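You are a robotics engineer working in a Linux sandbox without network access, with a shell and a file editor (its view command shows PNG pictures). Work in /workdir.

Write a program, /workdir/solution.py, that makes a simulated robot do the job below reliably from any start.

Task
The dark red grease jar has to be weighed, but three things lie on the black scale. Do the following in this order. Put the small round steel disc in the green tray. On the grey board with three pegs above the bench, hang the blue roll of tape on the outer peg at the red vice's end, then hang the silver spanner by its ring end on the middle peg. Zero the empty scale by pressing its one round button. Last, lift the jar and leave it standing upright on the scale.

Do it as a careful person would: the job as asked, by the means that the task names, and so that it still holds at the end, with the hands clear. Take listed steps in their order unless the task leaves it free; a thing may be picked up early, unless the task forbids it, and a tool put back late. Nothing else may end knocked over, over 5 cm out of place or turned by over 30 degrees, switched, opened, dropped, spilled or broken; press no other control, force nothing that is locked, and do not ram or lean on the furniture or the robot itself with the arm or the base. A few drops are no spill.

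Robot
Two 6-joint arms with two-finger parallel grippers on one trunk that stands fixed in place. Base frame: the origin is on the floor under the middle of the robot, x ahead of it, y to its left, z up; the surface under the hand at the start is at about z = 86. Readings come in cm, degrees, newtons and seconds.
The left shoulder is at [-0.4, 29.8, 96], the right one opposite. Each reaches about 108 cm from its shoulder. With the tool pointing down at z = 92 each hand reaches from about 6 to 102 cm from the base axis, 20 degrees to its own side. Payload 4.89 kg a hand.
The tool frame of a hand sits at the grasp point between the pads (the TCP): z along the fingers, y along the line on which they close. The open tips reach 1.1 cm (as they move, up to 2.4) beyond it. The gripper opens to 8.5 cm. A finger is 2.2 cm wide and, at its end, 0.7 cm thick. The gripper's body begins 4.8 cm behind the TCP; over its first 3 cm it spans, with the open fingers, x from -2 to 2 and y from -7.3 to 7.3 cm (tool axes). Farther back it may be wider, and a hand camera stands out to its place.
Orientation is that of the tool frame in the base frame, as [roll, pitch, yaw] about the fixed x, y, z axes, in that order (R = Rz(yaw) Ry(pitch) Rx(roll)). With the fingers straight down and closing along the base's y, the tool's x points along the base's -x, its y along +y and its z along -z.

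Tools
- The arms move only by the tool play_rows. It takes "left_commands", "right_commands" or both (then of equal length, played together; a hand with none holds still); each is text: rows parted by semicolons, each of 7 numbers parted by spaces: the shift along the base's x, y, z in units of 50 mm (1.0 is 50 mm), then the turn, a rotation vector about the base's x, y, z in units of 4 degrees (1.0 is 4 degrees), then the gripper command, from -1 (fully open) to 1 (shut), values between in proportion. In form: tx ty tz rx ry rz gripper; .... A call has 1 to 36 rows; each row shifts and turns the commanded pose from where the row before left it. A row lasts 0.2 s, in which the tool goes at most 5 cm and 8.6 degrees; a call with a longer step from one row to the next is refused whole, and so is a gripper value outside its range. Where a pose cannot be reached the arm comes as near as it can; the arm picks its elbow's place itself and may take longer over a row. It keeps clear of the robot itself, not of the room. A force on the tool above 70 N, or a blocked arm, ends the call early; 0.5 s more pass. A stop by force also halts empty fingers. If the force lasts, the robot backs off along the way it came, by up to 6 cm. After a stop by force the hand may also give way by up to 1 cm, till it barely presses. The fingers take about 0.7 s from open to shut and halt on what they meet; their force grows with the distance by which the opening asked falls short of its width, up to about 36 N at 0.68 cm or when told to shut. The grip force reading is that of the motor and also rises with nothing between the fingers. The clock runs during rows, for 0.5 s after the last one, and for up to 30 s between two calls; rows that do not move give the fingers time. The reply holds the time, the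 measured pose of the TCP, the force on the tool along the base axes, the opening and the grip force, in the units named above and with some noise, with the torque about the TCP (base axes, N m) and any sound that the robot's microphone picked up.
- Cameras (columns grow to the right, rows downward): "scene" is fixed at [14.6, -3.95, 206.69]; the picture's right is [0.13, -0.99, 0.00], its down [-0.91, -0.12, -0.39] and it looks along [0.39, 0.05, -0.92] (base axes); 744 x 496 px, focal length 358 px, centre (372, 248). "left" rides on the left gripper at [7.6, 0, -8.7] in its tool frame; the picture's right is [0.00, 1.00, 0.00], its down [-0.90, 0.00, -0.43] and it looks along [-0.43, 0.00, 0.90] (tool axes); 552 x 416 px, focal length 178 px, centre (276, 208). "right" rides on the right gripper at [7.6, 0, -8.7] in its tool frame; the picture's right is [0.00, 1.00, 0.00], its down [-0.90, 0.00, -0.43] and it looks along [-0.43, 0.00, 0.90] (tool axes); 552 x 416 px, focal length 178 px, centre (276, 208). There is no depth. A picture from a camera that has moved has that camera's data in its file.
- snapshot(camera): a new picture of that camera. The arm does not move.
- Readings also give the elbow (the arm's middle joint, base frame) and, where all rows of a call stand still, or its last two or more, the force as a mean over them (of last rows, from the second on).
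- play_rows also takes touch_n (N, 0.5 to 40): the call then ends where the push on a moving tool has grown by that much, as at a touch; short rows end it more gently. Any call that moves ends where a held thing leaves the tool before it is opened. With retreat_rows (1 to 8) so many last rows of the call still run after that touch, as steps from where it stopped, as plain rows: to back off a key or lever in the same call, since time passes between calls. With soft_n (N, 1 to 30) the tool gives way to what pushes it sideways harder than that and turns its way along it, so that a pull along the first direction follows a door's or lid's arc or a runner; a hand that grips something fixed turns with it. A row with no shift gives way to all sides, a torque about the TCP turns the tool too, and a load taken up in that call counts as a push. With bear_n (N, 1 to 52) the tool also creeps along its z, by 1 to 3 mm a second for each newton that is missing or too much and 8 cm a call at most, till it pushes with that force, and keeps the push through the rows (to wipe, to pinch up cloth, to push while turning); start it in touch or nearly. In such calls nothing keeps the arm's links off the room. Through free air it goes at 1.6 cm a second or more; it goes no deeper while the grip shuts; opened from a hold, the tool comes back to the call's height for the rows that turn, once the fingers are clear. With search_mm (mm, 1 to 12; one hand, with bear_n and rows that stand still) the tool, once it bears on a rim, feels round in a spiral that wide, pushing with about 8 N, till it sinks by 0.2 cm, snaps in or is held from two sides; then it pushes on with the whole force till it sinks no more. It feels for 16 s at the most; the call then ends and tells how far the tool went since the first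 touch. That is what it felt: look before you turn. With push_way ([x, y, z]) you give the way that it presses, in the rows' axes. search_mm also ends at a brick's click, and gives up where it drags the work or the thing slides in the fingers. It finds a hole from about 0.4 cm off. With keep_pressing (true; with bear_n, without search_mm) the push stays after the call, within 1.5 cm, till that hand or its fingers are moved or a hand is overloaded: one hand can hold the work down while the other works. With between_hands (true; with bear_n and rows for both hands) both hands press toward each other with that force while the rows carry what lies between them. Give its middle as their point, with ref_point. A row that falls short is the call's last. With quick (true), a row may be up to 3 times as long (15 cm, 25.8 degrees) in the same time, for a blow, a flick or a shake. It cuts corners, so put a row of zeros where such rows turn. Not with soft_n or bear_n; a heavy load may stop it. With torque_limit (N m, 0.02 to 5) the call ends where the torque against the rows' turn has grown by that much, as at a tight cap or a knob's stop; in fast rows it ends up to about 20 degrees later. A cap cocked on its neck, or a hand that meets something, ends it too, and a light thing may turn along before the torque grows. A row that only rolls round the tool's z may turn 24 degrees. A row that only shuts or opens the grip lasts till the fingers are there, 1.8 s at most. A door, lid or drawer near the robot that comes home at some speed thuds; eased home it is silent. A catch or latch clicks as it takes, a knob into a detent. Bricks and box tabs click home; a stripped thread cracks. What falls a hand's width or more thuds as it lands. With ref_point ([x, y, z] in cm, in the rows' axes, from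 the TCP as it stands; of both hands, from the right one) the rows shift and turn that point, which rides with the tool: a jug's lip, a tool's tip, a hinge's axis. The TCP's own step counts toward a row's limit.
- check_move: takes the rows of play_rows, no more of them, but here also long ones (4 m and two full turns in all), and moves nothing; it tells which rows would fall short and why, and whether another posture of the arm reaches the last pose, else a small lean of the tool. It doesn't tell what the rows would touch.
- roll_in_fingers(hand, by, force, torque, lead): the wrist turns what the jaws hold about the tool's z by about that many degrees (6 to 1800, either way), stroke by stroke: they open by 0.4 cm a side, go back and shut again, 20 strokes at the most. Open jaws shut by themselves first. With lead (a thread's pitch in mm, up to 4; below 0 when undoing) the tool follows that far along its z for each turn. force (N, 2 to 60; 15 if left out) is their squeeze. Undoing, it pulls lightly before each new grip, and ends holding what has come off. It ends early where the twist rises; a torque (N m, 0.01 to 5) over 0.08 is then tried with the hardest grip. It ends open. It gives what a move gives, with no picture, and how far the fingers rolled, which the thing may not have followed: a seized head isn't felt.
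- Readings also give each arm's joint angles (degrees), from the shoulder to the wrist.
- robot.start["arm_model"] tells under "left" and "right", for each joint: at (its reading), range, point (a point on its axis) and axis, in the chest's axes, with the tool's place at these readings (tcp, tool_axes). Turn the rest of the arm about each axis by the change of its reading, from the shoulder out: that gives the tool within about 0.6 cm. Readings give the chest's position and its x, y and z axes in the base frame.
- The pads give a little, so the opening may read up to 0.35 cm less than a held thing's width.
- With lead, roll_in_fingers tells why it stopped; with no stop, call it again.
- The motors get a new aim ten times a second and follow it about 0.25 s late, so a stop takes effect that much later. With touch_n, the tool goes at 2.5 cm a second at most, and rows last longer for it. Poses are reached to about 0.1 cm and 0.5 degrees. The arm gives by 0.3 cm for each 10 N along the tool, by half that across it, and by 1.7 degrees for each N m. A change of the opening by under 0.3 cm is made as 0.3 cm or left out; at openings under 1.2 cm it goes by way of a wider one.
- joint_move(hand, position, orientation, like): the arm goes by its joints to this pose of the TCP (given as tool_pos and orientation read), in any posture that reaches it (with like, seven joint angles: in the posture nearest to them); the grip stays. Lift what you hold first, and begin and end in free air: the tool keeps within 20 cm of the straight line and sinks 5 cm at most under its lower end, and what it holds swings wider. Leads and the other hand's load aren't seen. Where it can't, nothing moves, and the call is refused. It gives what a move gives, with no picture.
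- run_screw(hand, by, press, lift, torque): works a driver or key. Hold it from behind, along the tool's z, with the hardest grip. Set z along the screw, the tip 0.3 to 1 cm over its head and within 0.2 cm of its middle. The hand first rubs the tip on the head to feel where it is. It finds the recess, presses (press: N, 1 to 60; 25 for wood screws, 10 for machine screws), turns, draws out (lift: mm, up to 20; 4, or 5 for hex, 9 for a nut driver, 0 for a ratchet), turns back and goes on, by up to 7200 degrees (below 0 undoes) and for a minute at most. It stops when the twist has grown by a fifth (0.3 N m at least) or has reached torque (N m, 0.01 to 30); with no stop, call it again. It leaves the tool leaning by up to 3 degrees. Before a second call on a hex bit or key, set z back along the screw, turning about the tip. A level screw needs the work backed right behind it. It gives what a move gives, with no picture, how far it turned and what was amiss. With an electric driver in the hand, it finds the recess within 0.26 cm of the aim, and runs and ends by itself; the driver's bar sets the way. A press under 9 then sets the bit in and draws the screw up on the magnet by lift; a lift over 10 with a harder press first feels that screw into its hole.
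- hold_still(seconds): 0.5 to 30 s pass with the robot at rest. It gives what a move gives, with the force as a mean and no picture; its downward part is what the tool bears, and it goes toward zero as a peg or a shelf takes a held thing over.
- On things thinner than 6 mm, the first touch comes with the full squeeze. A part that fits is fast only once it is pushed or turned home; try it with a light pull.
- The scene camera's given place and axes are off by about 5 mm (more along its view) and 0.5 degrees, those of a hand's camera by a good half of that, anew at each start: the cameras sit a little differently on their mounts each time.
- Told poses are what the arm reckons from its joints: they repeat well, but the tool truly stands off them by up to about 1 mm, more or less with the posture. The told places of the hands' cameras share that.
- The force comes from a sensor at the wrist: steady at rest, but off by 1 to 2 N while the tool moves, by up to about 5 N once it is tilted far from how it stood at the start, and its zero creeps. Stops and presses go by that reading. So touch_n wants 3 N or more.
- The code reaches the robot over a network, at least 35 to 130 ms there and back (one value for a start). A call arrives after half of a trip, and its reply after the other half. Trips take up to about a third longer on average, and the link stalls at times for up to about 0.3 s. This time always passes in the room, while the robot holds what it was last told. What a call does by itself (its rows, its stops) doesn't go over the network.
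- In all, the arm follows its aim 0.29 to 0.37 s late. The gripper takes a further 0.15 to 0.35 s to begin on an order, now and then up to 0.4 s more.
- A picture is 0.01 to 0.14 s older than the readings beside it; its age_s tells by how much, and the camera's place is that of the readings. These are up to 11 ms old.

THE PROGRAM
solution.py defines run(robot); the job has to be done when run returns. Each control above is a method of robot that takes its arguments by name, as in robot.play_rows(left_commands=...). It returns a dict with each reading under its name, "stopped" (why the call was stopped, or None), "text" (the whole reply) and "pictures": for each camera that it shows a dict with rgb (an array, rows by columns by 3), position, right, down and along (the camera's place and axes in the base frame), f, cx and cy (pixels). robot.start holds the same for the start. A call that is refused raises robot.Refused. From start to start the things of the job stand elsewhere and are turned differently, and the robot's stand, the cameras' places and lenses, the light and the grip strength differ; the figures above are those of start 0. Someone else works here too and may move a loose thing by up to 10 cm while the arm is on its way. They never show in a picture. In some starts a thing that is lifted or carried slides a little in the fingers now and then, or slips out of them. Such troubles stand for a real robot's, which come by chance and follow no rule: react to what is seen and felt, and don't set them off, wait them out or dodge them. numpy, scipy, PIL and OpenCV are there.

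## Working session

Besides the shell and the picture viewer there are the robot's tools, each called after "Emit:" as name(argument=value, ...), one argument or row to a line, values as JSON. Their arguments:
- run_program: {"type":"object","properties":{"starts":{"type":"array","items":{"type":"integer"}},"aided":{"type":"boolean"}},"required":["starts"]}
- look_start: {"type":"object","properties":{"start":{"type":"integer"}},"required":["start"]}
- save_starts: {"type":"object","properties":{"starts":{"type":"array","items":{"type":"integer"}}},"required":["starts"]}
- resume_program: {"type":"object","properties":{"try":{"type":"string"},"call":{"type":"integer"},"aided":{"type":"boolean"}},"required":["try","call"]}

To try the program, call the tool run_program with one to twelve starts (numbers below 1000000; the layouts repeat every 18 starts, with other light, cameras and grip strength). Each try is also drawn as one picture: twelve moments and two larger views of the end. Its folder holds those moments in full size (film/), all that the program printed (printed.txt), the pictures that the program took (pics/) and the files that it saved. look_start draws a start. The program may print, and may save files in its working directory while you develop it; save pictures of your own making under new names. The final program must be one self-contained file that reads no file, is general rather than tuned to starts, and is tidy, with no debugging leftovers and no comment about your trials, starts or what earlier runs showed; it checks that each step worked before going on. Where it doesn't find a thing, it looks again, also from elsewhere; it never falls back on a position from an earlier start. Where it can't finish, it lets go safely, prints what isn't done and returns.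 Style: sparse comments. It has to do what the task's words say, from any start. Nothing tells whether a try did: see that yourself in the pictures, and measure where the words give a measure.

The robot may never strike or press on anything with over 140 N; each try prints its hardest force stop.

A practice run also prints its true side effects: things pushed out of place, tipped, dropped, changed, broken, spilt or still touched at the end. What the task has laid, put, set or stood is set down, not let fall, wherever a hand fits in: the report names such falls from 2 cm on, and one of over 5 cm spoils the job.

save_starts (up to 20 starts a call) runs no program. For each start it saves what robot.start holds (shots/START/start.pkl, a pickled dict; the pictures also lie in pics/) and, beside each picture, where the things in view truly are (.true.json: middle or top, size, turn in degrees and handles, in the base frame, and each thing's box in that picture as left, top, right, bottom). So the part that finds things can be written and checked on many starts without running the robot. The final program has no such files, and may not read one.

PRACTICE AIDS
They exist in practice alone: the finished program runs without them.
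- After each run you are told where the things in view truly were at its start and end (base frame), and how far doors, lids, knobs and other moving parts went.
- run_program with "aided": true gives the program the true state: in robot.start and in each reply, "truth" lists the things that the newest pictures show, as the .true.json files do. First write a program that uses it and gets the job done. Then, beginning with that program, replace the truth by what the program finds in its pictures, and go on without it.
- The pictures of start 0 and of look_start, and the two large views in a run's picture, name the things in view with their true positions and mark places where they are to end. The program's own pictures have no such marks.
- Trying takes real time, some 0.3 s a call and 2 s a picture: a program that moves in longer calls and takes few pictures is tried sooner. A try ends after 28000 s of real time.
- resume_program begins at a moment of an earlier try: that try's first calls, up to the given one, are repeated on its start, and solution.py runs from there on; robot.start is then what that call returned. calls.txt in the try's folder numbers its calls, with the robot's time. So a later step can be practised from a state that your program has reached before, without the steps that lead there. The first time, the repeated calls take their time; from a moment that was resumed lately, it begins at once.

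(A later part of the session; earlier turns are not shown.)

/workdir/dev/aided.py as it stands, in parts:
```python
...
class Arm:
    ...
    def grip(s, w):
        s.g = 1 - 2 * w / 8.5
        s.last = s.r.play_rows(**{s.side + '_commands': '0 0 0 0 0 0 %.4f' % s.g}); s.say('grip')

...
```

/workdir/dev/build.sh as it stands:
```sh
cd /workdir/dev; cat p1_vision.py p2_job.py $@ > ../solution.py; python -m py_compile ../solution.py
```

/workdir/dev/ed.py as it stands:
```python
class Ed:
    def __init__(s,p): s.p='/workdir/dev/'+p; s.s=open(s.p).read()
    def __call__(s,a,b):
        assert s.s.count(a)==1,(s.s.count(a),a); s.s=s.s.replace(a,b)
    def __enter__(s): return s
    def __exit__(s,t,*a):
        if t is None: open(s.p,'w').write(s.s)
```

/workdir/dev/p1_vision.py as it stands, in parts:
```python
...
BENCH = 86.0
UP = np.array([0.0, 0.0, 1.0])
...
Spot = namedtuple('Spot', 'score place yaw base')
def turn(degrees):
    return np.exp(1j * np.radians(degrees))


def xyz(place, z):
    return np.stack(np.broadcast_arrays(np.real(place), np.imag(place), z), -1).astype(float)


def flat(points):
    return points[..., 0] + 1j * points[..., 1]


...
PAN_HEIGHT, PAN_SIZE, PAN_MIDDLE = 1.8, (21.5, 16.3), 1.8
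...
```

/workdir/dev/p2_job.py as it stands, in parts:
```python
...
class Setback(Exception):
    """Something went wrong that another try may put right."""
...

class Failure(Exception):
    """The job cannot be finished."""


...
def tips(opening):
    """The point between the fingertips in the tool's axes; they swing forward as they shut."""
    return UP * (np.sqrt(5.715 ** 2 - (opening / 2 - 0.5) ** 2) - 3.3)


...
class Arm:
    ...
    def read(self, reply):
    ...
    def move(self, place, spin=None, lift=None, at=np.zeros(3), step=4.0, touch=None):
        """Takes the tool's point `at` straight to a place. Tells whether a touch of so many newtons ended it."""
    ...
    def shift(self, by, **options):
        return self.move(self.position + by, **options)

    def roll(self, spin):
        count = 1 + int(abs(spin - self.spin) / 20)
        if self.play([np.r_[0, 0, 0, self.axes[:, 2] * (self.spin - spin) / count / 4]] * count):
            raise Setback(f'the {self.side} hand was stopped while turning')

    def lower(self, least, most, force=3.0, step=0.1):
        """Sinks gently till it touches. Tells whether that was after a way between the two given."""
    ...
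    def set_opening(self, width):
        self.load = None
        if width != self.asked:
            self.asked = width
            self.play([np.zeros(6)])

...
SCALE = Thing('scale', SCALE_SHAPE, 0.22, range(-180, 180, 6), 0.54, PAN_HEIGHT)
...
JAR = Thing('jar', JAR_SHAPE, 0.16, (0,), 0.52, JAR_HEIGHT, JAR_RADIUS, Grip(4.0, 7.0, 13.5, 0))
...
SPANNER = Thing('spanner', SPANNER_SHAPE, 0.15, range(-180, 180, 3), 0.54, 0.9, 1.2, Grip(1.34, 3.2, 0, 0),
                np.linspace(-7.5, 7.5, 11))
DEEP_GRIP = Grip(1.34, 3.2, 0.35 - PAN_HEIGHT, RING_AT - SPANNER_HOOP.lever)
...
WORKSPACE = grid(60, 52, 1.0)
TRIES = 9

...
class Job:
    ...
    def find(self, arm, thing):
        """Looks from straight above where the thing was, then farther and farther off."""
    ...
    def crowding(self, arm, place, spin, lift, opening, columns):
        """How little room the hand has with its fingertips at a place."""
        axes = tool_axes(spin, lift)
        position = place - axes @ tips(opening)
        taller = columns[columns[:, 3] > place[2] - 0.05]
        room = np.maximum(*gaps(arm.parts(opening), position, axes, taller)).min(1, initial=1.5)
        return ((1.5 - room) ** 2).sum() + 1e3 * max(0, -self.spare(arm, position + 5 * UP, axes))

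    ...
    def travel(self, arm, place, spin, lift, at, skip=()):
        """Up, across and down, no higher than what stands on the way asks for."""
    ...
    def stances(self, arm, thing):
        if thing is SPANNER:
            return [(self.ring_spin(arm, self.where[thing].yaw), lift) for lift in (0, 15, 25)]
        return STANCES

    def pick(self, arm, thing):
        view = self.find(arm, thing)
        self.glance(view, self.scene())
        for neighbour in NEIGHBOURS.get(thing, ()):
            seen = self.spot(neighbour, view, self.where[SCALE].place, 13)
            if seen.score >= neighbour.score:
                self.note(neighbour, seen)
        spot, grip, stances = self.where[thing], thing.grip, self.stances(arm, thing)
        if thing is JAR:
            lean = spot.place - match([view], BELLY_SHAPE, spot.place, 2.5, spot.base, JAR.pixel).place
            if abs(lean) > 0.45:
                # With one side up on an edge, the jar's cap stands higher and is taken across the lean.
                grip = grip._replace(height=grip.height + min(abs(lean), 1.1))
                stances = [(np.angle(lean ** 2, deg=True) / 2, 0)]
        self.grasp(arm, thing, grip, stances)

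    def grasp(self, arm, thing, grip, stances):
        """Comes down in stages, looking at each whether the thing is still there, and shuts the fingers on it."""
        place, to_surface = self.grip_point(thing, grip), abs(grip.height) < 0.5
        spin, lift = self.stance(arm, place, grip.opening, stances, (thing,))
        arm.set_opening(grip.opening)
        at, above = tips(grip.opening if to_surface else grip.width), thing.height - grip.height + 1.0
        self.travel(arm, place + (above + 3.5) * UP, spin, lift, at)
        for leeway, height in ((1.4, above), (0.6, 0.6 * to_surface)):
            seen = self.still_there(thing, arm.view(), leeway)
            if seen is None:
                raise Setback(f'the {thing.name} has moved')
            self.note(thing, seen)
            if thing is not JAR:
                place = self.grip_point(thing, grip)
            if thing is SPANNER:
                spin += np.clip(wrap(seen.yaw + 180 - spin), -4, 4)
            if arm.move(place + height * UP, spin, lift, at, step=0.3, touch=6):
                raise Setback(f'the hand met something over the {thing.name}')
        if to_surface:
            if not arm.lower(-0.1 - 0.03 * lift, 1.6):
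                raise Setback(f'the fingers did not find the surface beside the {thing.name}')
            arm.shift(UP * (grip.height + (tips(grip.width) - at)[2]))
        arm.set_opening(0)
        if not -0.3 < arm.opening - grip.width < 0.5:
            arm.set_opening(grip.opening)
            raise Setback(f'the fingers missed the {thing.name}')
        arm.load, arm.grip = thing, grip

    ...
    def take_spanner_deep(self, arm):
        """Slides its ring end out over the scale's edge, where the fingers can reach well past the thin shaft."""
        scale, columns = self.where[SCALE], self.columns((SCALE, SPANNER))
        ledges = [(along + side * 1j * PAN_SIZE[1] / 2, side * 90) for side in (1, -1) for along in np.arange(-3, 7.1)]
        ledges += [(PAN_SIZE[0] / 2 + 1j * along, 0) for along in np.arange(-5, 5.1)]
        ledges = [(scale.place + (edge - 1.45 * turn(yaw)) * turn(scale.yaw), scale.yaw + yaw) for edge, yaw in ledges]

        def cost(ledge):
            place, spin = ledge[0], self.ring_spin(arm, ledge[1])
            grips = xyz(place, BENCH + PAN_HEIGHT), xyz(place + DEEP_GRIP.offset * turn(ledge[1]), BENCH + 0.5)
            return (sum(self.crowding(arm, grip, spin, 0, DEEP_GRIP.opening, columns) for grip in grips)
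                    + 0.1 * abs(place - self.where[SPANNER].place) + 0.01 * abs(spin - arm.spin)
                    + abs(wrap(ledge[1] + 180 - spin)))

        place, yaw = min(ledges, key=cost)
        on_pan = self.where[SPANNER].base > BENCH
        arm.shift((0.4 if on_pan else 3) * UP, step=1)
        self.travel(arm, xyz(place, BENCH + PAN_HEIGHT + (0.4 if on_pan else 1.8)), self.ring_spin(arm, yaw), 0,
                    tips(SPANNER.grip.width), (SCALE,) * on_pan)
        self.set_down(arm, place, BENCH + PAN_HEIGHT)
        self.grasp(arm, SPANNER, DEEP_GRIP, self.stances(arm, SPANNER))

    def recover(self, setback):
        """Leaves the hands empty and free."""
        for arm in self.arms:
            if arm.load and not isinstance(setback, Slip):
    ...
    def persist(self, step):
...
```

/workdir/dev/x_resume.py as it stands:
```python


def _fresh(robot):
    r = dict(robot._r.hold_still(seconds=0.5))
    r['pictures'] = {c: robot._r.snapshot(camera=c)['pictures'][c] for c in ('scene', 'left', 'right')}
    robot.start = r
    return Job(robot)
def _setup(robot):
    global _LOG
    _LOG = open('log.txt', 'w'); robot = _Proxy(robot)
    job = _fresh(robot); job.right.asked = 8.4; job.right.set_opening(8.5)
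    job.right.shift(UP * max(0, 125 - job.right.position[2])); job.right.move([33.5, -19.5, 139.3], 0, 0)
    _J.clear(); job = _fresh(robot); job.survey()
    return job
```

Emit:
run_program(
  starts=[109,110,111,112,113,114,115,116,117,118,119,127],
)

```text
start 109: the program ran to its end; ended at 394 s after 227 calls; force stops 0; side effects: none; picture: runs/025_start109/film.png
truly, at the start (base frame, cm): steel setting disc middle [39.5, -7.2, 88.3], turned 180.0 degrees; green pass tray middle [64.6, -18.9, 87.5], turned 165.0 degrees; insulating tape middle [41.3, -0.5, 88.7], turned -90.0 degrees; right peg top [98.0, -12.0, 132.3], turned -90.0 degrees; spanner middle [51.3, -3.0, 88.2], turned -79.0 degrees; middle peg top [98.0, 4.0, 132.3], turned -90.0 degrees; parts scale tare button middle [34.4, -10.0, 87.9], slid to -0.0 (shut 0.0, open 0.2); grease jar middle [44.5, 17.6, 93.5], turned 152.0 degrees; parts scale pan top [44.8, -4.5, 87.8], turned -90.0 degrees
truly, at the end (base frame, cm): steel setting disc middle [64.6, -19.1, 86.9], turned 61.0 degrees; green pass tray middle [64.6, -18.9, 87.5], turned 165.0 degrees; insulating tape middle [97.4, -12.0, 130.6], turned 90.0 degrees; right peg top [98.0, -12.0, 132.3], turned -90.0 degrees; spanner middle [40.7, -14.6, 86.4], turned -178.0 degrees; middle peg top [98.0, 4.0, 132.3], turned -90.0 degrees; parts scale tare button middle [34.4, -10.0, 87.9], slid to -0.0 (shut 0.0, open 0.2); grease jar middle [44.5, 17.6, 93.5], turned 152.0 degrees; parts scale pan top [44.8, -4.5, 87.8], turned -90.0 degrees
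truly, parts that move: parts scale tare button slides from 0 (shut) to 2 (open) mm: -0 at the start, -0 to -0 on the way, -0 at the end; gauge plunger slides from 0 (shut) to 40 (open) mm: -0 at the start, -0 to -0 on the way, -0 at the end; throttle knob turns from -90 (shut) to 90 (open) degrees: 90 at the start, 90 to 90 on the way, 90 at the end; test cylinder rod slides from 0 (shut) to 60 (open) mm: 0 at the start, 0 to 0 on the way, 0 at the end; vice jaw slides from 0 (shut) to 80 (open) mm: -0 at the start, -0 to -0 on the way, -0 at the end; vice screw bar turns from 0 (shut) to 200 (open) degrees: -0 at the start, -0 to -0 on the way, -0 at the end; hand valve lever turns from -20 (shut) to 20 (open) degrees: -20 at the start, -20 to -20 on the way, -20 at the end
Trying again: the spanner has moved.
Trying again: the spanner slipped out of the fingers.
Trying again: the spanner slipped out of the fingers.
Trying again: the hand met something over the spanner.
Trying again: the hand met something over the spanner.
Trying again: the hand met something over the spanner.
Trying again: the hand met something over the spanner.
Trying again: the hand met something over the spanner.
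Trying again: the hand met something over the spanner.
Giving up: it went wrong 9 times. Not done: hang the spanner on the middle peg; zero the scale; stand the jar on the scale.

start 110: the program ran to its end; ended at 282 s after 178 calls; force stops 0; side effects: none; picture: runs/025_start110/film.png
truly, at the start (base frame, cm): steel setting disc middle [27.1, -12.9, 88.3], turned 27.0 degrees; green pass tray middle [61.1, -10.7, 87.5], turned 78.0 degrees; insulating tape middle [27.2, -5.3, 88.7], turned -27.0 degrees; right peg top [93.0, -12.0, 132.3], turned -90.0 degrees; spanner middle [36.8, -10.0, 88.2], turned -90.0 degrees; middle peg top [93.0, 4.0, 132.3], turned -90.0 degrees; parts scale tare button middle [21.9, -15.5, 87.9], slid to -0.0 (shut 0.0, open 0.2); grease jar middle [48.6, 11.1, 93.5], turned 132.0 degrees; parts scale pan top [32.3, -10.0, 87.8], turned -90.0 degrees
truly, at the end (base frame, cm): steel setting disc middle [61.2, -10.9, 86.9], turned 116.0 degrees; green pass tray middle [61.1, -10.7, 87.5], turned 78.0 degrees; insulating tape middle [92.4, -12.0, 130.6], turned 89.0 degrees; right peg top [93.0, -12.0, 132.3], turned -90.0 degrees; spanner middle [91.7, 3.8, 124.1], turned -125.0 degrees; middle peg top [93.0, 4.0, 132.3], turned -90.0 degrees; parts scale tare button middle [21.9, -15.5, 87.9], slid to -0.0 (shut 0.0, open 0.2); grease jar middle [32.1, -10.0, 95.3], turned 132.0 degrees; parts scale pan top [32.3, -10.0, 87.8], turned -90.0 degrees
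truly, parts that move: parts scale tare button slides from 0 (shut) to 2 (open) mm: -0 at the start, -0 to 1.6 on the way, -0 at the end; gauge plunger slides from 0 (shut) to 40 (open) mm: -0 at the start, -0 to -0 on the way, -0 at the end; hand valve lever turns from -20 (shut) to 20 (open) degrees: -20 at the start, -20 to -20 on the way, -20 at the end; throttle knob turns from -90 (shut) to 90 (open) degrees: 90 at the start, 90 to 90 on the way, 90 at the end; test cylinder rod slides from 0 (shut) to 60 (open) mm: 0 at the start, 0 to 0 on the way, 0 at the end; red air valve lever turns from 90 (shut) to 0 (open) degrees: 0 at the start, 0 to 0 on the way, 0 at the end; vice jaw slides from 0 (shut) to 80 (open) mm: -0 at the start, -0 to -0 on the way, -0 at the end; vice screw bar turns from 0 (shut) to 200 (open) degrees: -0 at the start, -0 to -0 on the way, -0 at the end
Done.

start 111: the program ran to its end; ended at 293 s after 178 calls; force stops 0; side effects: none; picture: runs/025_start111/film.png
truly, at the start (base frame, cm): steel setting disc middle [38.0, -9.7, 88.3], turned 10.0 degrees; green pass tray middle [73.1, -18.9, 87.5], turned 77.0 degrees; insulating tape middle [32.4, -0.9, 88.7], turned 85.0 degrees; right peg top [93.0, -12.0, 132.3], turned -90.0 degrees; spanner middle [44.3, -4.5, 88.2], turned -90.0 degrees; middle peg top [93.0, 4.0, 132.3], turned -90.0 degrees; parts scale tare button middle [29.4, -10.0, 87.9], slid to -0.0 (shut 0.0, open 0.2); grease jar middle [35.6, 17.8, 93.5], turned 76.0 degrees; parts scale pan top [39.8, -4.5, 87.8], turned -90.0 degrees
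truly, at the end (base frame, cm): steel setting disc middle [73.0, -19.1, 86.9], turned -39.0 degrees; green pass tray middle [73.1, -18.9, 87.5], turned 77.0 degrees; insulating tape middle [92.4, -12.0, 130.6], turned -90.0 degrees; right peg top [93.0, -12.0, 132.3], turned -90.0 degrees; spanner middle [91.8, 4.0, 124.1], turned 158.0 degrees; middle peg top [93.0, 4.0, 132.3], turned -90.0 degrees; parts scale tare button middle [29.4, -10.0, 87.9], slid to -0.0 (shut 0.0, open 0.2); grease jar middle [39.7, -4.4, 95.3], turned 76.0 degrees; parts scale pan top [39.8, -4.5, 87.8], turned -90.0 degrees
truly, parts that move: parts scale tare button slides from 0 (shut) to 2 (open) mm: -0 at the start, -0 to 1.5 on the way, -0 at the end; gauge plunger slides from 0 (shut) to 40 (open) mm: -0 at the start, -0 to -0 on the way, -0 at the end; hand valve lever turns from -20 (shut) to 20 (open) degrees: -20 at the start, -20 to -20 on the way, -20 at the end; throttle knob turns from -90 (shut) to 90 (open) degrees: 90 at the start, 90 to 90 on the way, 90 at the end; test cylinder rod slides from 0 (shut) to 60 (open) mm: 0 at the start, 0 to 0 on the way, 0 at the end; vice jaw slides from 0 (shut) to 80 (open) mm: -0 at the start, -0 to -0 on the way, -0 at the end; vice screw bar turns from 0 (shut) to 200 (open) degrees: -0 at the start, -0 to -0 on the way, -0 at the end
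Done.

start 112: the program ran to its end; ended at 293 s after 179 calls; force stops 0; side effects: none; picture: runs/025_start112/film.png
truly, at the start (base frame, cm): steel setting disc middle [38.5, -13.5, 88.3], turned -2.0 degrees; green pass tray middle [83.3, -20.1, 87.5], turned -103.0 degrees; insulating tape middle [38.2, -4.3, 88.7], turned -8.0 degrees; right peg top [93.0, -12.0, 132.3], turned -90.0 degrees; spanner middle [48.0, -10.0, 88.2], turned -90.0 degrees; middle peg top [93.0, 4.0, 132.3], turned -90.0 degrees; parts scale tare button middle [33.1, -15.5, 87.9], slid to -0.0 (shut 0.0, open 0.2); grease jar middle [37.9, 7.5, 93.5], turned 0.0 degrees; parts scale pan top [43.5, -10.0, 87.8], turned -90.0 degrees
truly, at the end (base frame, cm): steel setting disc middle [82.9, -20.1, 86.9], turned 26.0 degrees; green pass tray middle [83.3, -20.1, 87.5], turned -103.0 degrees; insulating tape middle [92.2, -12.0, 130.6], turned 91.0 degrees; right peg top [93.0, -12.0, 132.3], turned -90.0 degrees; spanner middle [91.2, 4.0, 124.1], turned -175.0 degrees; middle peg top [93.0, 4.0, 132.3], turned -90.0 degrees; parts scale tare button middle [33.1, -15.5, 87.9], slid to -0.0 (shut 0.0, open 0.2); grease jar middle [43.4, -9.9, 95.3], turned 0.0 degrees; parts scale pan top [43.5, -10.0, 87.8], turned -90.0 degrees
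truly, parts that move: parts scale tare button slides from 0 (shut) to 2 (open) mm: -0 at the start, -0 to 1.4 on the way, -0 at the end; gauge plunger slides from 0 (shut) to 40 (open) mm: -0 at the start, -0 to -0 on the way, -0 at the end; hand valve lever turns from -20 (shut) to 20 (open) degrees: -20 at the start, -20 to -20 on the way, -20 at the end; throttle knob turns from -90 (shut) to 90 (open) degrees: 90 at the start, 90 to 90 on the way, 90 at the end; test cylinder rod slides from 0 (shut) to 60 (open) mm: 0 at the start, 0 to 0 on the way, 0 at the end; red air valve lever turns from 90 (shut) to 0 (open) degrees: 0 at the start, 0 to 0 on the way, 0 at the end; vice jaw slides from 0 (shut) to 80 (open) mm: -0 at the start, -0 to -0 on the way, -0 at the end; vice screw bar turns from 0 (shut) to 200 (open) degrees: -0 at the start, -0 to -0 on the way, -0 at the end
Done.

start 113: the program ran to its end; ended at 289 s after 189 calls; force stops 0; side effects: none; picture: runs/025_start113/film.png
truly, at the start (base frame, cm): steel setting disc middle [30.7, -19.4, 88.3], turned -22.0 degrees; green pass tray middle [62.8, -17.0, 87.5], turned -108.0 degrees; insulating tape middle [29.3, -10.7, 88.7], turned 95.0 degrees; right peg top [98.0, -17.0, 132.3], turned -90.0 degrees; spanner middle [42.6, -13.5, 88.2], turned 75.0 degrees; middle peg top [98.0, -1.0, 132.3], turned -90.0 degrees; parts scale tare button middle [26.7, -20.5, 87.9], slid to -0.0 (shut 0.0, open 0.2); grease jar middle [52.5, 5.5, 93.5], turned -28.0 degrees; parts scale pan top [37.1, -15.0, 87.8], turned -90.0 degrees
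truly, at the end (base frame, cm): steel setting disc middle [63.0, -17.1, 86.9], turned 0.0 degrees; green pass tray middle [62.8, -17.0, 87.5], turned -108.0 degrees; insulating tape middle [97.4, -17.0, 130.6], turned -91.0 degrees; right peg top [98.0, -17.0, 132.3], turned -90.0 degrees; spanner middle [96.7, -1.0, 124.1], turned 156.0 degrees; middle peg top [98.0, -1.0, 132.3], turned -90.0 degrees; parts scale tare button middle [26.7, -20.5, 87.9], slid to -0.0 (shut 0.0, open 0.2); grease jar middle [37.0, -15.2, 95.3], turned -29.0 degrees; parts scale pan top [37.1, -15.0, 87.8], turned -90.0 degrees
truly, parts that move: parts scale tare button slides from 0 (shut) to 2 (open) mm: -0 at the start, -0 to 1.1 on the way, -0 at the end; gauge plunger slides from 0 (shut) to 40 (open) mm: -0 at the start, -0 to -0 on the way, -0 at the end; hand valve lever turns from -20 (shut) to 20 (open) degrees: -20 at the start, -20 to -20 on the way, -20 at the end; throttle knob turns from -90 (shut) to 90 (open) degrees: 90 at the start, 90 to 90 on the way, 90 at the end; test cylinder rod slides from 0 (shut) to 60 (open) mm: 0 at the start, 0 to 0 on the way, 0 at the end; red air valve lever turns from 90 (shut) to 0 (open) degrees: 0 at the start, 0 to 0 on the way, 0 at the end; vice jaw slides from 0 (shut) to 80 (open) mm: -0 at the start, -0 to -0 on the way, -0 at the end; vice screw bar turns from 0 (shut) to 200 (open) degrees: -0 at the start, -0 to -0 on the way, -0 at the end
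Trying again: the disc has moved.
Done.

start 114: the program ran to its end; ended at 280 s after 180 calls; force stops 0; side effects: none; picture: runs/025_start114/film.png
truly, at the start (base frame, cm): steel setting disc middle [32.6, -16.1, 88.3], turned 34.0 degrees; green pass tray middle [63.6, -13.5, 87.5], turned -8.0 degrees; insulating tape middle [30.9, -8.6, 88.7], turned -19.0 degrees; right peg top [93.0, -12.0, 132.3], turned -90.0 degrees; spanner middle [38.9, -10.0, 88.2], turned -90.0 degrees; middle peg top [93.0, 4.0, 132.3], turned -90.0 degrees; parts scale tare button middle [24.0, -15.5, 87.9], slid to -0.0 (shut 0.0, open 0.2); grease jar middle [53.6, 7.7, 93.5], turned 0.0 degrees; parts scale pan top [34.4, -10.0, 87.8], turned -90.0 degrees
truly, at the end (base frame, cm): steel setting disc middle [63.9, -13.3, 86.9], turned 15.0 degrees; green pass tray middle [63.6, -13.5, 87.5], turned -8.0 degrees; insulating tape middle [92.6, -12.1, 130.6], turned 92.0 degrees; right peg top [93.0, -12.0, 132.3], turned -90.0 degrees; spanner middle [91.7, 4.0, 124.1], turned 173.0 degrees; middle peg top [93.0, 4.0, 132.3], turned -90.0 degrees; parts scale tare button middle [24.0, -15.5, 87.9], slid to -0.0 (shut 0.0, open 0.2); grease jar middle [34.3, -9.9, 95.3], turned 0.0 degrees; parts scale pan top [34.4, -10.0, 87.8], turned -90.0 degrees
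truly, parts that move: parts scale tare button slides from 0 (shut) to 2 (open) mm: -0 at the start, -0 to 1.4 on the way, -0 at the end; gauge plunger slides from 0 (shut) to 40 (open) mm: -0 at the start, -0 to -0 on the way, -0 at the end; throttle knob turns from -90 (shut) to 90 (open) degrees: 90 at the start, 90 to 90 on the way, 90 at the end; test cylinder rod slides from 0 (shut) to 60 (open) mm: 0 at the start, 0 to 0 on the way, 0 at the end; vice jaw slides from 0 (shut) to 80 (open) mm: -0 at the start, -0 to -0 on the way, -0 at the end; vice screw bar turns from 0 (shut) to 200 (open) degrees: -0 at the start, -0 to -0 on the way, -0 at the end; hand valve lever turns from -20 (shut) to 20 (open) degrees: -20 at the start, -20 to -20 on the way, -20 at the end
Done.

start 115: the program ran to its end; ended at 283 s after 171 calls; force stops 0; side effects: none; picture: runs/025_start115/film.png
truly, at the start (base frame, cm): steel setting disc middle [31.4, -17.8, 88.3], turned -159.0 degrees; green pass tray middle [57.4, -17.4, 87.5], turned 133.0 degrees; insulating tape middle [30.6, -11.0, 88.7], turned -90.0 degrees; right peg top [93.0, -17.0, 132.3], turned -90.0 degrees; spanner middle [39.1, -16.5, 88.2], turned 103.0 degrees; middle peg top [93.0, -1.0, 132.3], turned -90.0 degrees; parts scale tare button middle [23.7, -20.5, 87.9], slid to -0.0 (shut 0.0, open 0.2); grease jar middle [37.0, 1.0, 93.5], turned 83.0 degrees; parts scale pan top [34.1, -15.0, 87.8], turned -90.0 degrees
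truly, at the end (base frame, cm): steel setting disc middle [57.3, -17.5, 86.9], turned -21.0 degrees; green pass tray middle [57.4, -17.4, 87.5], turned 133.0 degrees; insulating tape middle [92.4, -17.0, 130.6], turned 89.0 degrees; right peg top [93.0, -17.0, 132.3], turned -90.0 degrees; spanner middle [91.4, -1.1, 124.1], turned -146.0 degrees; middle peg top [93.0, -1.0, 132.3], turned -90.0 degrees; parts scale tare button middle [23.7, -20.5, 87.9], slid to -0.0 (shut 0.0, open 0.2); grease jar middle [34.2, -14.8, 95.3], turned 81.0 degrees; parts scale pan top [34.1, -15.0, 87.8], turned -90.0 degrees
truly, parts that move: parts scale tare button slides from 0 (shut) to 2 (open) mm: -0 at the start, -0 to 1.7 on the way, -0 at the end; gauge plunger slides from 0 (shut) to 40 (open) mm: -0 at the start, -0 to -0 on the way, -0 at the end; hand valve lever turns from -20 (shut) to 20 (open) degrees: -20 at the start, -20 to -20 on the way, -20 at the end; throttle knob turns from -90 (shut) to 90 (open) degrees: 90 at the start, 90 to 90 on the way, 90 at the end; test cylinder rod slides from 0 (shut) to 60 (open) mm: 0 at the start, 0 to 0 on the way, 0 at the end; vice jaw slides from 0 (shut) to 80 (open) mm: -0 at the start, -0 to -0 on the way, -0 at the end; vice screw bar turns from 0 (shut) to 200 (open) degrees: -0 at the start, -0 to -0 on the way, -0 at the end
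At the peg the spanner slipped out of the fingers.
Done.

start 116: the program ran to its end; ended at 294 s after 192 calls; force stops 0; side effects: none; picture: runs/025_start116/film.png
truly, at the start (base frame, cm): steel setting disc middle [54.9, -14.1, 88.3], turned -12.0 degrees; green pass tray middle [92.5, -11.8, 87.5], turned -110.0 degrees; insulating tape middle [52.5, -4.3, 88.7], turned -16.0 degrees; right peg top [98.0, -12.0, 132.3], turned -90.0 degrees; spanner middle [64.1, -10.0, 88.2], turned -90.0 degrees; middle peg top [98.0, 4.0, 132.3], turned -90.0 degrees; parts scale tare button middle [49.2, -15.5, 87.9], slid to -0.0 (shut 0.0, open 0.2); grease jar middle [51.1, 15.2, 93.5], turned -14.0 degrees; parts scale pan top [59.6, -10.0, 87.8], turned -90.0 degrees
truly, at the end (base frame, cm): steel setting disc middle [91.9, -11.3, 86.9], turned -15.0 degrees; green pass tray middle [92.5, -11.8, 87.5], turned -110.0 degrees; insulating tape middle [97.3, -12.1, 130.6], turned 92.0 degrees; right peg top [98.0, -12.0, 132.3], turned -90.0 degrees; spanner middle [96.4, 4.1, 124.1], turned 149.0 degrees; middle peg top [98.0, 4.0, 132.3], turned -90.0 degrees; parts scale tare button middle [49.2, -15.5, 87.9], slid to -0.0 (shut 0.0, open 0.2); grease jar middle [59.7, -9.6, 95.3], turned -14.0 degrees; parts scale pan top [59.6, -10.0, 87.8], turned -90.0 degrees
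truly, parts that move: parts scale tare button slides from 0 (shut) to 2 (open) mm: -0 at the start, -0 to 1.6 on the way, -0 at the end; gauge plunger slides from 0 (shut) to 40 (open) mm: -0 at the start, -0 to -0 on the way, -0 at the end; hand valve lever turns from -20 (shut) to 20 (open) degrees: -20 at the start, -20 to -20 on the way, -20 at the end; throttle knob turns from -90 (shut) to 90 (open) degrees: 90 at the start, 90 to 90 on the way, 90 at the end; test cylinder rod slides from 0 (shut) to 60 (open) mm: 0 at the start, 0 to 0 on the way, 0 at the end; vice jaw slides from 0 (shut) to 80 (open) mm: -0 at the start, -0 to -0 on the way, -0 at the end; vice screw bar turns from 0 (shut) to 200 (open) degrees: -0 at the start, -0 to -0 on the way, -0 at the end
Trying again: the jar has moved.
Done.

start 117: the program ran to its end; ended at 273 s after 178 calls; force stops 0; side effects: none; picture: runs/025_start117/film.png
truly, at the start (base frame, cm): steel setting disc middle [42.1, -19.3, 88.3], turned 91.0 degrees; green pass tray middle [73.9, -20.2, 87.5], turned -125.0 degrees; insulating tape middle [37.6, -10.1, 88.7], turned -23.0 degrees; right peg top [98.0, -12.0, 132.3], turned -90.0 degrees; spanner middle [49.3, -13.7, 88.2], turned -90.0 degrees; middle peg top [98.0, 4.0, 132.3], turned -90.0 degrees; parts scale tare button middle [34.4, -19.2, 87.9], slid to -0.0 (shut 0.0, open 0.2); grease jar middle [34.5, 3.4, 93.5], turned -153.0 degrees; parts scale pan top [44.8, -13.7, 87.8], turned -90.0 degrees
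truly, at the end (base frame, cm): steel setting disc middle [74.0, -20.2, 86.9], turned 92.0 degrees; green pass tray middle [73.9, -20.2, 87.5], turned -125.0 degrees; insulating tape middle [97.4, -12.0, 130.6], turned 91.0 degrees; right peg top [98.0, -12.0, 132.3], turned -90.0 degrees; spanner middle [96.3, 4.1, 124.1], turned 150.0 degrees; middle peg top [98.0, 4.0, 132.3], turned -90.0 degrees; parts scale tare button middle [34.4, -19.2, 87.9], slid to -0.0 (shut 0.0, open 0.2); grease jar middle [44.7, -13.5, 95.3], turned -153.0 degrees; parts scale pan top [44.8, -13.7, 87.8], turned -90.0 degrees
truly, parts that move: parts scale tare button slides from 0 (shut) to 2 (open) mm: -0 at the start, -0 to 1.6 on the way, -0 at the end; gauge plunger slides from 0 (shut) to 40 (open) mm: -0 at the start, -0 to -0 on the way, -0 at the end; hand valve lever turns from -20 (shut) to 20 (open) degrees: -20 at the start, -20 to -20 on the way, -20 at the end; throttle knob turns from -90 (shut) to 90 (open) degrees: 90 at the start, 90 to 90 on the way, 90 at the end; test cylinder rod slides from 0 (shut) to 60 (open) mm: 0 at the start, 0 to 0 on the way, 0 at the end; vice jaw slides from 0 (shut) to 80 (open) mm: -0 at the start, -0 to -0 on the way, -0 at the end; vice screw bar turns from 0 (shut) to 200 (open) degrees: -0 at the start, -0 to -0 on the way, -0 at the end
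Done.

start 118: the program ran to its end; ended at 291 s after 182 calls; force stops 0; side effects: none; picture: runs/025_start118/film.png
truly, at the start (base frame, cm): steel setting disc middle [41.1, -14.8, 88.3], turned 57.0 degrees; green pass tray middle [86.4, -20.6, 87.5], turned 0.0 degrees; insulating tape middle [42.7, -6.8, 88.7], turned -60.0 degrees; right peg top [98.0, -12.0, 132.3], turned -90.0 degrees; spanner middle [53.4, -10.0, 88.2], turned -90.0 degrees; middle peg top [98.0, 4.0, 132.3], turned -90.0 degrees; parts scale tare button middle [38.5, -15.5, 87.9], slid to -0.0 (shut 0.0, open 0.2); grease jar middle [45.2, 32.9, 93.5], turned -68.0 degrees; parts scale pan top [48.9, -10.0, 87.8], turned -90.0 degrees
truly, at the end (base frame, cm): steel setting disc middle [86.2, -20.4, 86.9], turned 56.0 degrees; green pass tray middle [86.4, -20.6, 87.5], turned 0.0 degrees; insulating tape middle [97.5, -12.0, 130.6], turned 91.0 degrees; right peg top [98.0, -12.0, 132.3], turned -90.0 degrees; spanner middle [96.4, 4.1, 124.1], turned 151.0 degrees; middle peg top [98.0, 4.0, 132.3], turned -90.0 degrees; parts scale tare button middle [38.5, -15.5, 87.9], slid to -0.0 (shut 0.0, open 0.2); grease jar middle [49.0, -9.7, 95.3], turned -68.0 degrees
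truly, parts that move: parts scale tare button slides from 0 (shut) to 2 (open) mm: -0 at the start, -0 to 1.2 on the way, -0 at the end; gauge plunger slides from 0 (shut) to 40 (open) mm: -0 at the start, -0 to -0 on the way, -0 at the end; hand valve lever turns from -20 (shut) to 20 (open) degrees: -20 at the start, -20 to -20 on the way, -20 at the end; throttle knob turns from -90 (shut) to 90 (open) degrees: 90 at the start, 90 to 90 on the way, 90 at the end; test cylinder rod slides from 0 (shut) to 60 (open) mm: 0 at the start, 0 to 0 on the way, 0 at the end; vice jaw slides from 0 (shut) to 80 (open) mm: -0 at the start, -0 to -0 on the way, -0 at the end; vice screw bar turns from 0 (shut) to 200 (open) degrees: -0 at the start, -0 to -0 on the way, -0 at the end
Done.

start 119: the program ran to its end; ended at 294 s after 196 calls; force stops 0; side effects: none; picture: runs/025_start119/film.png
truly, at the start (base frame, cm): steel setting disc middle [45.4, -13.4, 88.3], turned -73.0 degrees; green pass tray middle [84.2, -8.7, 87.5], turned 12.0 degrees; insulating tape middle [46.4, -4.0, 88.7], turned -7.0 degrees; right peg top [93.0, -12.0, 132.3], turned -90.0 degrees; spanner middle [57.8, -10.0, 88.2], turned -90.0 degrees; middle peg top [93.0, 4.0, 132.3], turned -90.0 degrees; parts scale tare button middle [42.9, -15.5, 87.9], slid to -0.0 (shut 0.0, open 0.2); grease jar middle [37.1, 8.0, 93.5], turned 8.0 degrees; parts scale pan top [53.3, -10.0, 87.8], turned -90.0 degrees
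truly, at the end (base frame, cm): steel setting disc middle [84.1, -8.8, 86.9], turned -101.0 degrees; green pass tray middle [84.2, -8.7, 87.5], turned 12.0 degrees; insulating tape middle [92.4, -12.0, 130.6], turned 95.0 degrees; right peg top [93.0, -12.0, 132.3], turned -90.0 degrees; spanner middle [91.4, 4.0, 124.1], turned 169.0 degrees; middle peg top [93.0, 4.0, 132.3], turned -90.0 degrees; parts scale tare button middle [42.9, -15.5, 87.9], slid to -0.0 (shut 0.0, open 0.2); grease jar middle [53.3, -10.0, 95.3], turned 8.0 degrees; parts scale pan top [53.3, -10.0, 87.8], turned -90.0 degrees
truly, parts that move: parts scale tare button slides from 0 (shut) to 2 (open) mm: -0 at the start, -0 to 1.6 on the way, -0 at the end; gauge plunger slides from 0 (shut) to 40 (open) mm: -0 at the start, -0 to -0 on the way, -0 at the end; hand valve lever turns from -20 (shut) to 20 (open) degrees: -20 at the start, -20 to -20 on the way, -20 at the end; throttle knob turns from -90 (shut) to 90 (open) degrees: 90 at the start, 90 to 90 on the way, 90 at the end; test cylinder rod slides from 0 (shut) to 60 (open) mm: 0 at the start, 0 to 0 on the way, 0 at the end; red air valve lever turns from 90 (shut) to 0 (open) degrees: 0 at the start, 0 to 0 on the way, 0 at the end; vice jaw slides from 0 (shut) to 80 (open) mm: -0 at the start, -0 to -0 on the way, -0 at the end; vice screw bar turns from 0 (shut) to 200 (open) degrees: -0 at the start, -0 to -0 on the way, -0 at the end
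Trying again: the jar has moved.
Done.

start 127: the program ran to its end; ended at 285 s after 177 calls; force stops 0; side effects: none; picture: runs/025_start127/film.png
truly, at the start (base frame, cm): steel setting disc middle [39.5, -7.2, 88.3], turned 180.0 degrees; green pass tray middle [64.6, -18.9, 87.5], turned 165.0 degrees; insulating tape middle [41.3, -0.5, 88.7], turned -90.0 degrees; right peg top [98.0, -12.0, 132.3], turned -90.0 degrees; spanner middle [51.3, -3.0, 88.2], turned -79.0 degrees; middle peg top [98.0, 4.0, 132.3], turned -90.0 degrees; parts scale tare button middle [34.4, -10.0, 87.9], slid to -0.0 (shut 0.0, open 0.2); grease jar middle [44.5, 17.6, 93.5], turned 152.0 degrees; parts scale pan top [44.8, -4.5, 87.8], turned -90.0 degrees
truly, at the end (base frame, cm): steel setting disc middle [64.8, -18.7, 86.9], turned 63.0 degrees; green pass tray middle [64.6, -18.9, 87.5], turned 165.0 degrees; insulating tape middle [97.7, -12.0, 130.6], turned 90.0 degrees; right peg top [98.0, -12.0, 132.3], turned -90.0 degrees; spanner middle [96.3, 3.8, 124.1], turned -130.0 degrees; middle peg top [98.0, 4.0, 132.3], turned -90.0 degrees; parts scale tare button middle [34.4, -10.0, 87.9], slid to -0.0 (shut 0.0, open 0.2); grease jar middle [44.8, -4.4, 95.3], turned 153.0 degrees; parts scale pan top [44.8, -4.5, 87.8], turned -90.0 degrees
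truly, parts that move: parts scale tare button slides from 0 (shut) to 2 (open) mm: -0 at the start, -0 to 1.2 on the way, -0 at the end; gauge plunger slides from 0 (shut) to 40 (open) mm: -0 at the start, -0 to -0 on the way, -0 at the end; hand valve lever turns from -20 (shut) to 20 (open) degrees: -20 at the start, -20 to -20 on the way, -20 at the end; throttle knob turns from -90 (shut) to 90 (open) degrees: 90 at the start, 90 to 90 on the way, 90 at the end; test cylinder rod slides from 0 (shut) to 60 (open) mm: 0 at the start, 0 to 0 on the way, 0 at the end; vice jaw slides from 0 (shut) to 80 (open) mm: -0 at the start, -0 to -0 on the way, -0 at the end; vice screw bar turns from 0 (shut) to 200 (open) degrees: -0 at the start, -0 to -0 on the way, -0 at the end
Done.
```

```bash
cd /workdir; cp solution.py dev/final_v2.py; python - <<'E'
import glob
from PIL import Image, ImageDraw
al=sorted(glob.glob('runs/025_start109/pics/*_right.png'))
print(len(al), [f.split('/')[-1][:3] for f in al])
fs=al[-30:-18]
out=Image.new('RGB',(330*4,250*3))
for i,f in enumerate(fs):
    im=Image.open(f).convert('RGB').crop((110,70,440,320)); ImageDraw.Draw(im).text((3,3),f.split('/')[-1],fill='yellow'); out.paste(im,(330*(i%4),250*(i//4)))
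out.save('/tmp/a.png')
E
grep -n snapshot runs/025_start109/calls.txt | awk -F: '{print $2}' | awk '{printf "%s ", $1}'
```

```text
53 ['000', '005', '007', '011', '014', '018', '021', '025', '027', '031', '034', '040', '042', '053', '059', '063', '069', '071', '083', '086', '099', '104', '110', '115', '120', '122', '126', '128', '144', '147', '156', '160', '162', '177', '179', '189', '193', '195', '201', '205', '207', '213', '217', '219', '225', '229', '231', '237', '241', '243', '249', '253', '255']
4 6 9 12 15 18 21 23 26 29 30 34 36 44 49 52 53 57 59 68 70 81 85 90 91 95 99 101 102 105 107 121 123 131 132 135 137 150 152 161 162 165 167 172 173 176 178 183 184 187 189 194 195 198 200 205 206 209 211 216 217 220 222 
```

View /tmp/a.png

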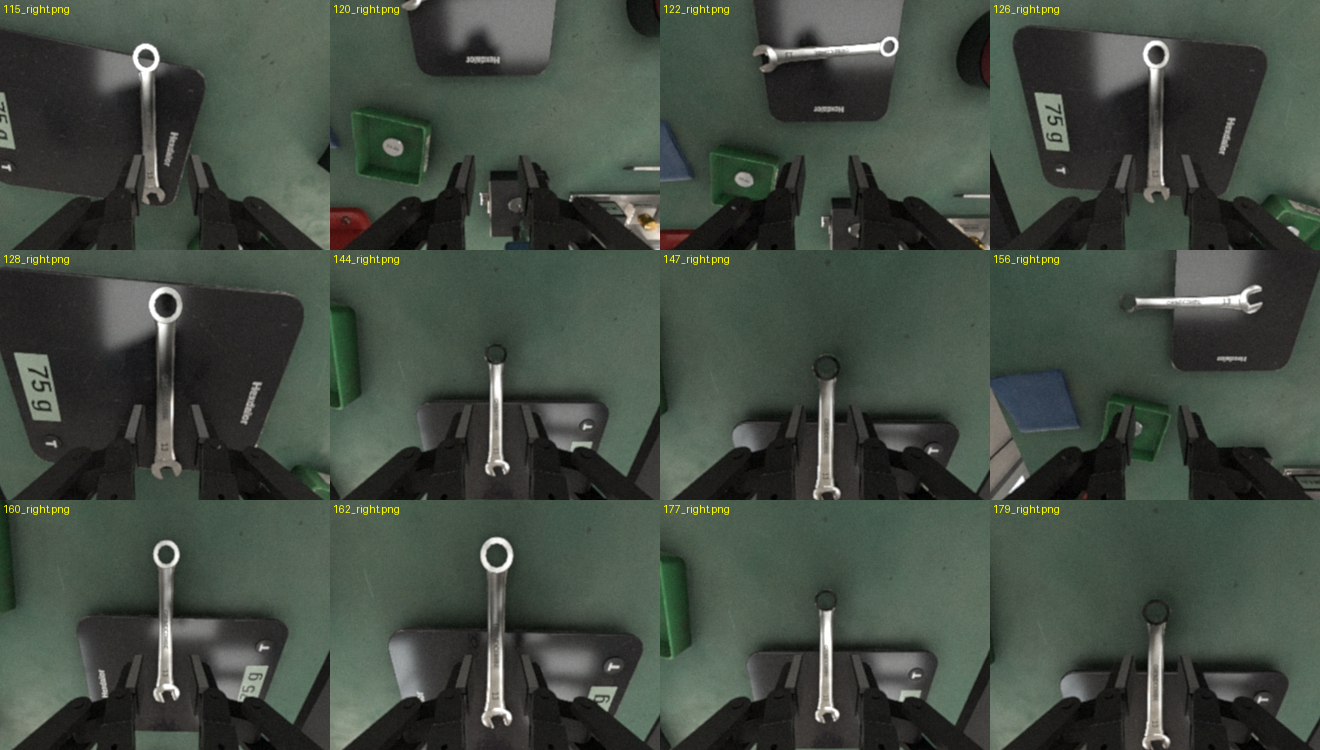

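```bash
cd /workdir; python - <<'E'
from PIL import Image, ImageDraw
out=Image.new('RGB',(400*3,300))
for i,n in enumerate((189,193,195)):
    im=Image.open(f'runs/025_start109/pics/{n}_right.png').convert('RGB').crop((76,30,476,330)); ImageDraw.Draw(im).text((3,3),str(n),fill='yellow'); out.paste(im,(400*i,0))
out.save('/tmp/a.png')
E
sed -n 150,170p runs/025_start109/calls.txt | tr '\n' ';'
```

```text
150 237.5 s snapshot;151 240.9 s play_rows;152 241.0 s snapshot;153 244.2 s play_rows;154 245.7 s play_rows;155 247.2 s play_rows;156 249.2 s play_rows;157 250.6 s play_rows;158 252.1 s play_rows;159 253.6 s play_rows;160 259.3 s play_rows;161 259.4 s snapshot;162 260.2 s snapshot;163 266.4 s play_rows;164 267.9 s play_rows;165 267.9 s snapshot;166 271.1 s play_rows;167 271.2 s snapshot;168 272.4 s play_rows;169 273.9 s play_rows;170 275.6 s play_rows;
```

View /tmp/a.png

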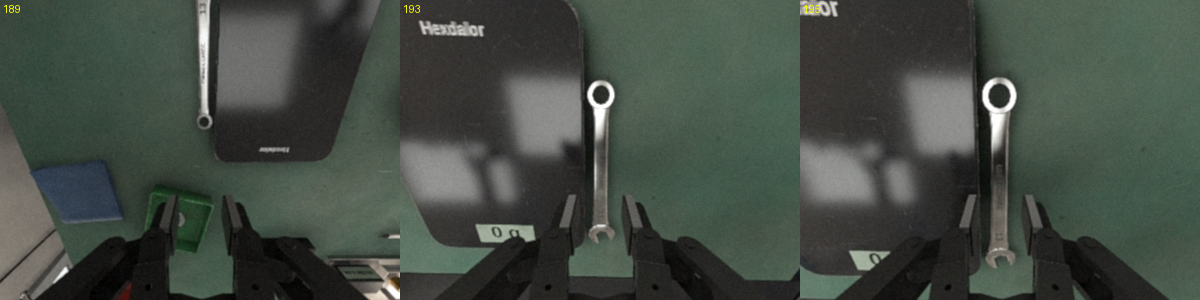

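```bash
cd /workdir/dev; python - <<'E'
from ed import Ed
with Ed('p2_job.py') as rep:
    rep('''class Failure(Exception):
''', '''class Blocked(Setback):
    """The fingers cannot get down beside a thing."""


class Failure(Exception):
''')
    rep("""                stances = [(np.angle(lean ** 2, deg=True) / 2, 0)]
        self.grasp(arm, thing, grip, stances)
""", '''                stances = [(np.angle(lean ** 2, deg=True) / 2, 0)]
        try:
            self.grasp(arm, thing, grip, stances)
        except Blocked:
            if thing is not JAR:
                self.drag_clear(arm, thing)
            raise

    def drag_clear(self, arm, thing):
        """Slides a flat thing, under the shut fingertips, to where the fingers have more room."""
        spot, columns = self.where[thing], self.columns((thing,))

        def cost(way):
            places = xyz(spot.place + way + thing.spine * turn(spot.yaw), spot.base)
            return sum(self.crowding(arm, place, arm.spin, arm.lift, thing.grip.opening, columns) for place in places)

        way = min(turn(np.arange(0, 360, 30)) * 3, key=cost)
        arm.move(xyz(spot.place, spot.base + 3.5), at=tips(0), step=1)
        arm.set_opening(0)
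        for _ in range(3):
            if not arm.lower(-0.3, 4, force=4) or arm.shift(xyz(way / 3, -0.15), step=0.25, touch=15):
                break
''')
    rep("raise Setback(f'the hand met something over the {thing.name}')", "raise Blocked(f'the hand met something over the {thing.name}')")
    rep("raise Setback(f'the fingers did not find the surface beside the {thing.name}')", "raise Blocked(f'the fingers did not find the surface beside the {thing.name}')")
    rep("""        if thing is SPANNER:
            self.take_spanner_deep(arm)
        arm.shift(3 * UP, step=1)
""", """        if thing is SPANNER:
            self.take_spanner_deep(arm)
        else:
            arm.shift(3 * UP, step=1)
""")
    rep("""        self.grasp(arm, SPANNER, DEEP_GRIP, self.stances(arm, SPANNER))
""", """        self.grasp(arm, SPANNER, DEEP_GRIP, self.stances(arm, SPANNER))
        arm.shift(3 * UP, step=1)
        middle = scale.place + PAN_MIDDLE * turn(scale.yaw) + DEEP_GRIP.offset * turn(yaw) / 2
        self.travel(arm, xyz(middle, arm.position[2]), arm.spin, arm.lift, np.zeros(3), (SCALE,))
""")
    rep("TRIES = 9", "TRIES = 12")
E
cat > x_a.py <<'E'
def _truth(robot, name='spanner'):
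    t = [t for t in robot._r.snapshot(camera='right').get('truth', []) + robot._r.snapshot(camera='scene').get('truth', []) if t['name'] == name]
    return (t[0].get('centre', t[0].get('middle')), t[0].get('yaw')) if t else None
def _prep(robot):
    global find_pegs
    find_pegs = lambda views: (1, np.array([[93.7, -12, 133], [93.7, 4, 133], [93.7, 20, 133]]))
    Job.measure_peg = lambda self, guess: guess
    job = _setup(robot); job.find(job.right, SCALE)
    return job
def run(robot):
    job = _prep(robot); arm = job.right
    def step():
        print('truth', _truth(job.robot))
        job.pick(arm, SPANNER); job.take_spanner_deep(arm)
    job.persist(step); print('held', arm.position, arm.opening)
E
cd ..; sh dev/build.sh p3_log.py x_resume.py x_a.py
```

```text
(no output)
```

Emit:
resume_program(
  try="025_start109",
  call=160,
  aided=true,
)

```text
start 109: the program ran to its end; ended at 386 s after 80 calls; force stops 0; side effects: spanner is still touched; picture: runs/026_start109/film.png
truly, at the start (base frame, cm): steel setting disc middle [39.5, -7.2, 88.3], turned 180.0 degrees; green pass tray middle [64.6, -18.9, 87.5], turned 165.0 degrees; insulating tape middle [41.3, -0.5, 88.7], turned -90.0 degrees; right peg top [98.0, -12.0, 132.3], turned -90.0 degrees; spanner middle [51.3, -3.0, 88.2], turned -79.0 degrees; middle peg top [98.0, 4.0, 132.3], turned -90.0 degrees; parts scale tare button middle [34.4, -10.0, 87.9], slid to -0.0 (shut 0.0, open 0.2); grease jar middle [44.5, 17.6, 93.5], turned 152.0 degrees; parts scale pan top [44.8, -4.5, 87.8], turned -90.0 degrees
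truly, at the end (base frame, cm): steel setting disc middle [64.6, -19.1, 86.9], turned 61.0 degrees; green pass tray middle [64.6, -18.9, 87.5], turned 165.0 degrees; insulating tape middle [97.4, -12.0, 130.6], turned 90.0 degrees; right peg top [98.0, -12.0, 132.3], turned -90.0 degrees; spanner middle [42.7, -4.6, 91.0], turned -179.0 degrees; middle peg top [98.0, 4.0, 132.3], turned -90.0 degrees; grease jar middle [44.5, 17.6, 93.5], turned 152.0 degrees; parts scale pan top [44.8, -4.5, 87.8], turned -90.0 degrees; parts scale middle [43.0, -4.5, 86.9], turned -90.0 degrees; gauge plunger middle [75.0, 1.0, 98.5], slid to -0.0 (shut 0.0, open 4.0); blue rag middle [59.9, -34.5, 86.3], its own corners [[54.0, -29.5, 86.1], [53.9, -30.1, 86.3], [54.1, -30.1, 86.5], [54.4, -29.6, 86.6]], 27% lying open; hex key middle [56.0, 35.0, 86.2], turned -82.0 degrees; flat screwdriver middle [69.0, 30.0, 87.5], turned -87.0 degrees; throttle knob middle [78.5, 24.0, 90.1], turned to 90.0 degrees (shut -90.0, open 90.0)
truly, parts that move: parts scale tare button slides from 0 (shut) to 2 (open) mm: -0 at the start, -0 to -0 on the way, -0 at the end; gauge plunger slides from 0 (shut) to 40 (open) mm: -0 at the start, -0 to -0 on the way, -0 at the end; hand valve lever turns from -20 (shut) to 20 (open) degrees: -20 at the start, -20 to -20 on the way, -20 at the end; throttle knob turns from -90 (shut) to 90 (open) degrees: 90 at the start, 90 to 90 on the way, 90 at the end; test cylinder rod slides from 0 (shut) to 60 (open) mm: 0 at the start, 0 to 0 on the way, 0 at the end; vice jaw slides from 0 (shut) to 80 (open) mm: -0 at the start, -0 to -0 on the way, -0 at the end; vice screw bar turns from 0 (shut) to 200 (open) degrees: -0 at the start, -0 to -0 on the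 way, -0 at the end
truth ([40.7, -14.6, 86.4], -178.0)
Trying again: the hand met something over the spanner.
truth ([42.0, -16.6, 86.4], -178.0)
held [46.53 -4.41 91.78] 1.27
```

```bash
cd /workdir/dev; python - <<'E'
s=open('x_a.py').read()
s=s[:s.index('def run(robot):')]+'''def run(robot):
    job = _prep(robot); arm = job.right; rng = np.random.default_rng(SEED)
    def step():
        job.pick(arm, SPANNER); job.take_spanner_deep(arm)
    job.persist(step)
    for k in range(14):
        scale = job.where[SCALE]; side = rng.choice([-1, 1, 0])
        out = rng.uniform(-0.8, 2.5)
        local = (rng.uniform(-2, 8) + 1j * side * (8.15 + out)) if side else (10.75 + out + 1j * rng.uniform(-5, 5))
        mid = scale.place + local * turn(scale.yaw); spin = rng.uniform(-140, 170)
        try:
            arm.roll(spin)
            arm.move(xyz(mid + DEEP_GRIP.offset * turn(spin + 180), arm.position[2] + 0.3))
        except Slip: pass
        arm.set_opening(3.2); job.where[SPANNER] = Spot(0, flat(arm.position), 0, BENCH); arm.shift(5 * UP)
        print('==', k, 'call', _N[0], 'out %.1f side %d' % (out, side), _truth(job.robot))
        try: job.persist(step)
        except Failure as e:
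            print('FAILED', e, _truth(job.robot)); break
SEED = 1
'''
open('x_a.py','w').write(s)
E
cd ..; sh dev/build.sh p3_log.py x_resume.py x_a.py
```

```text
(no output)
```

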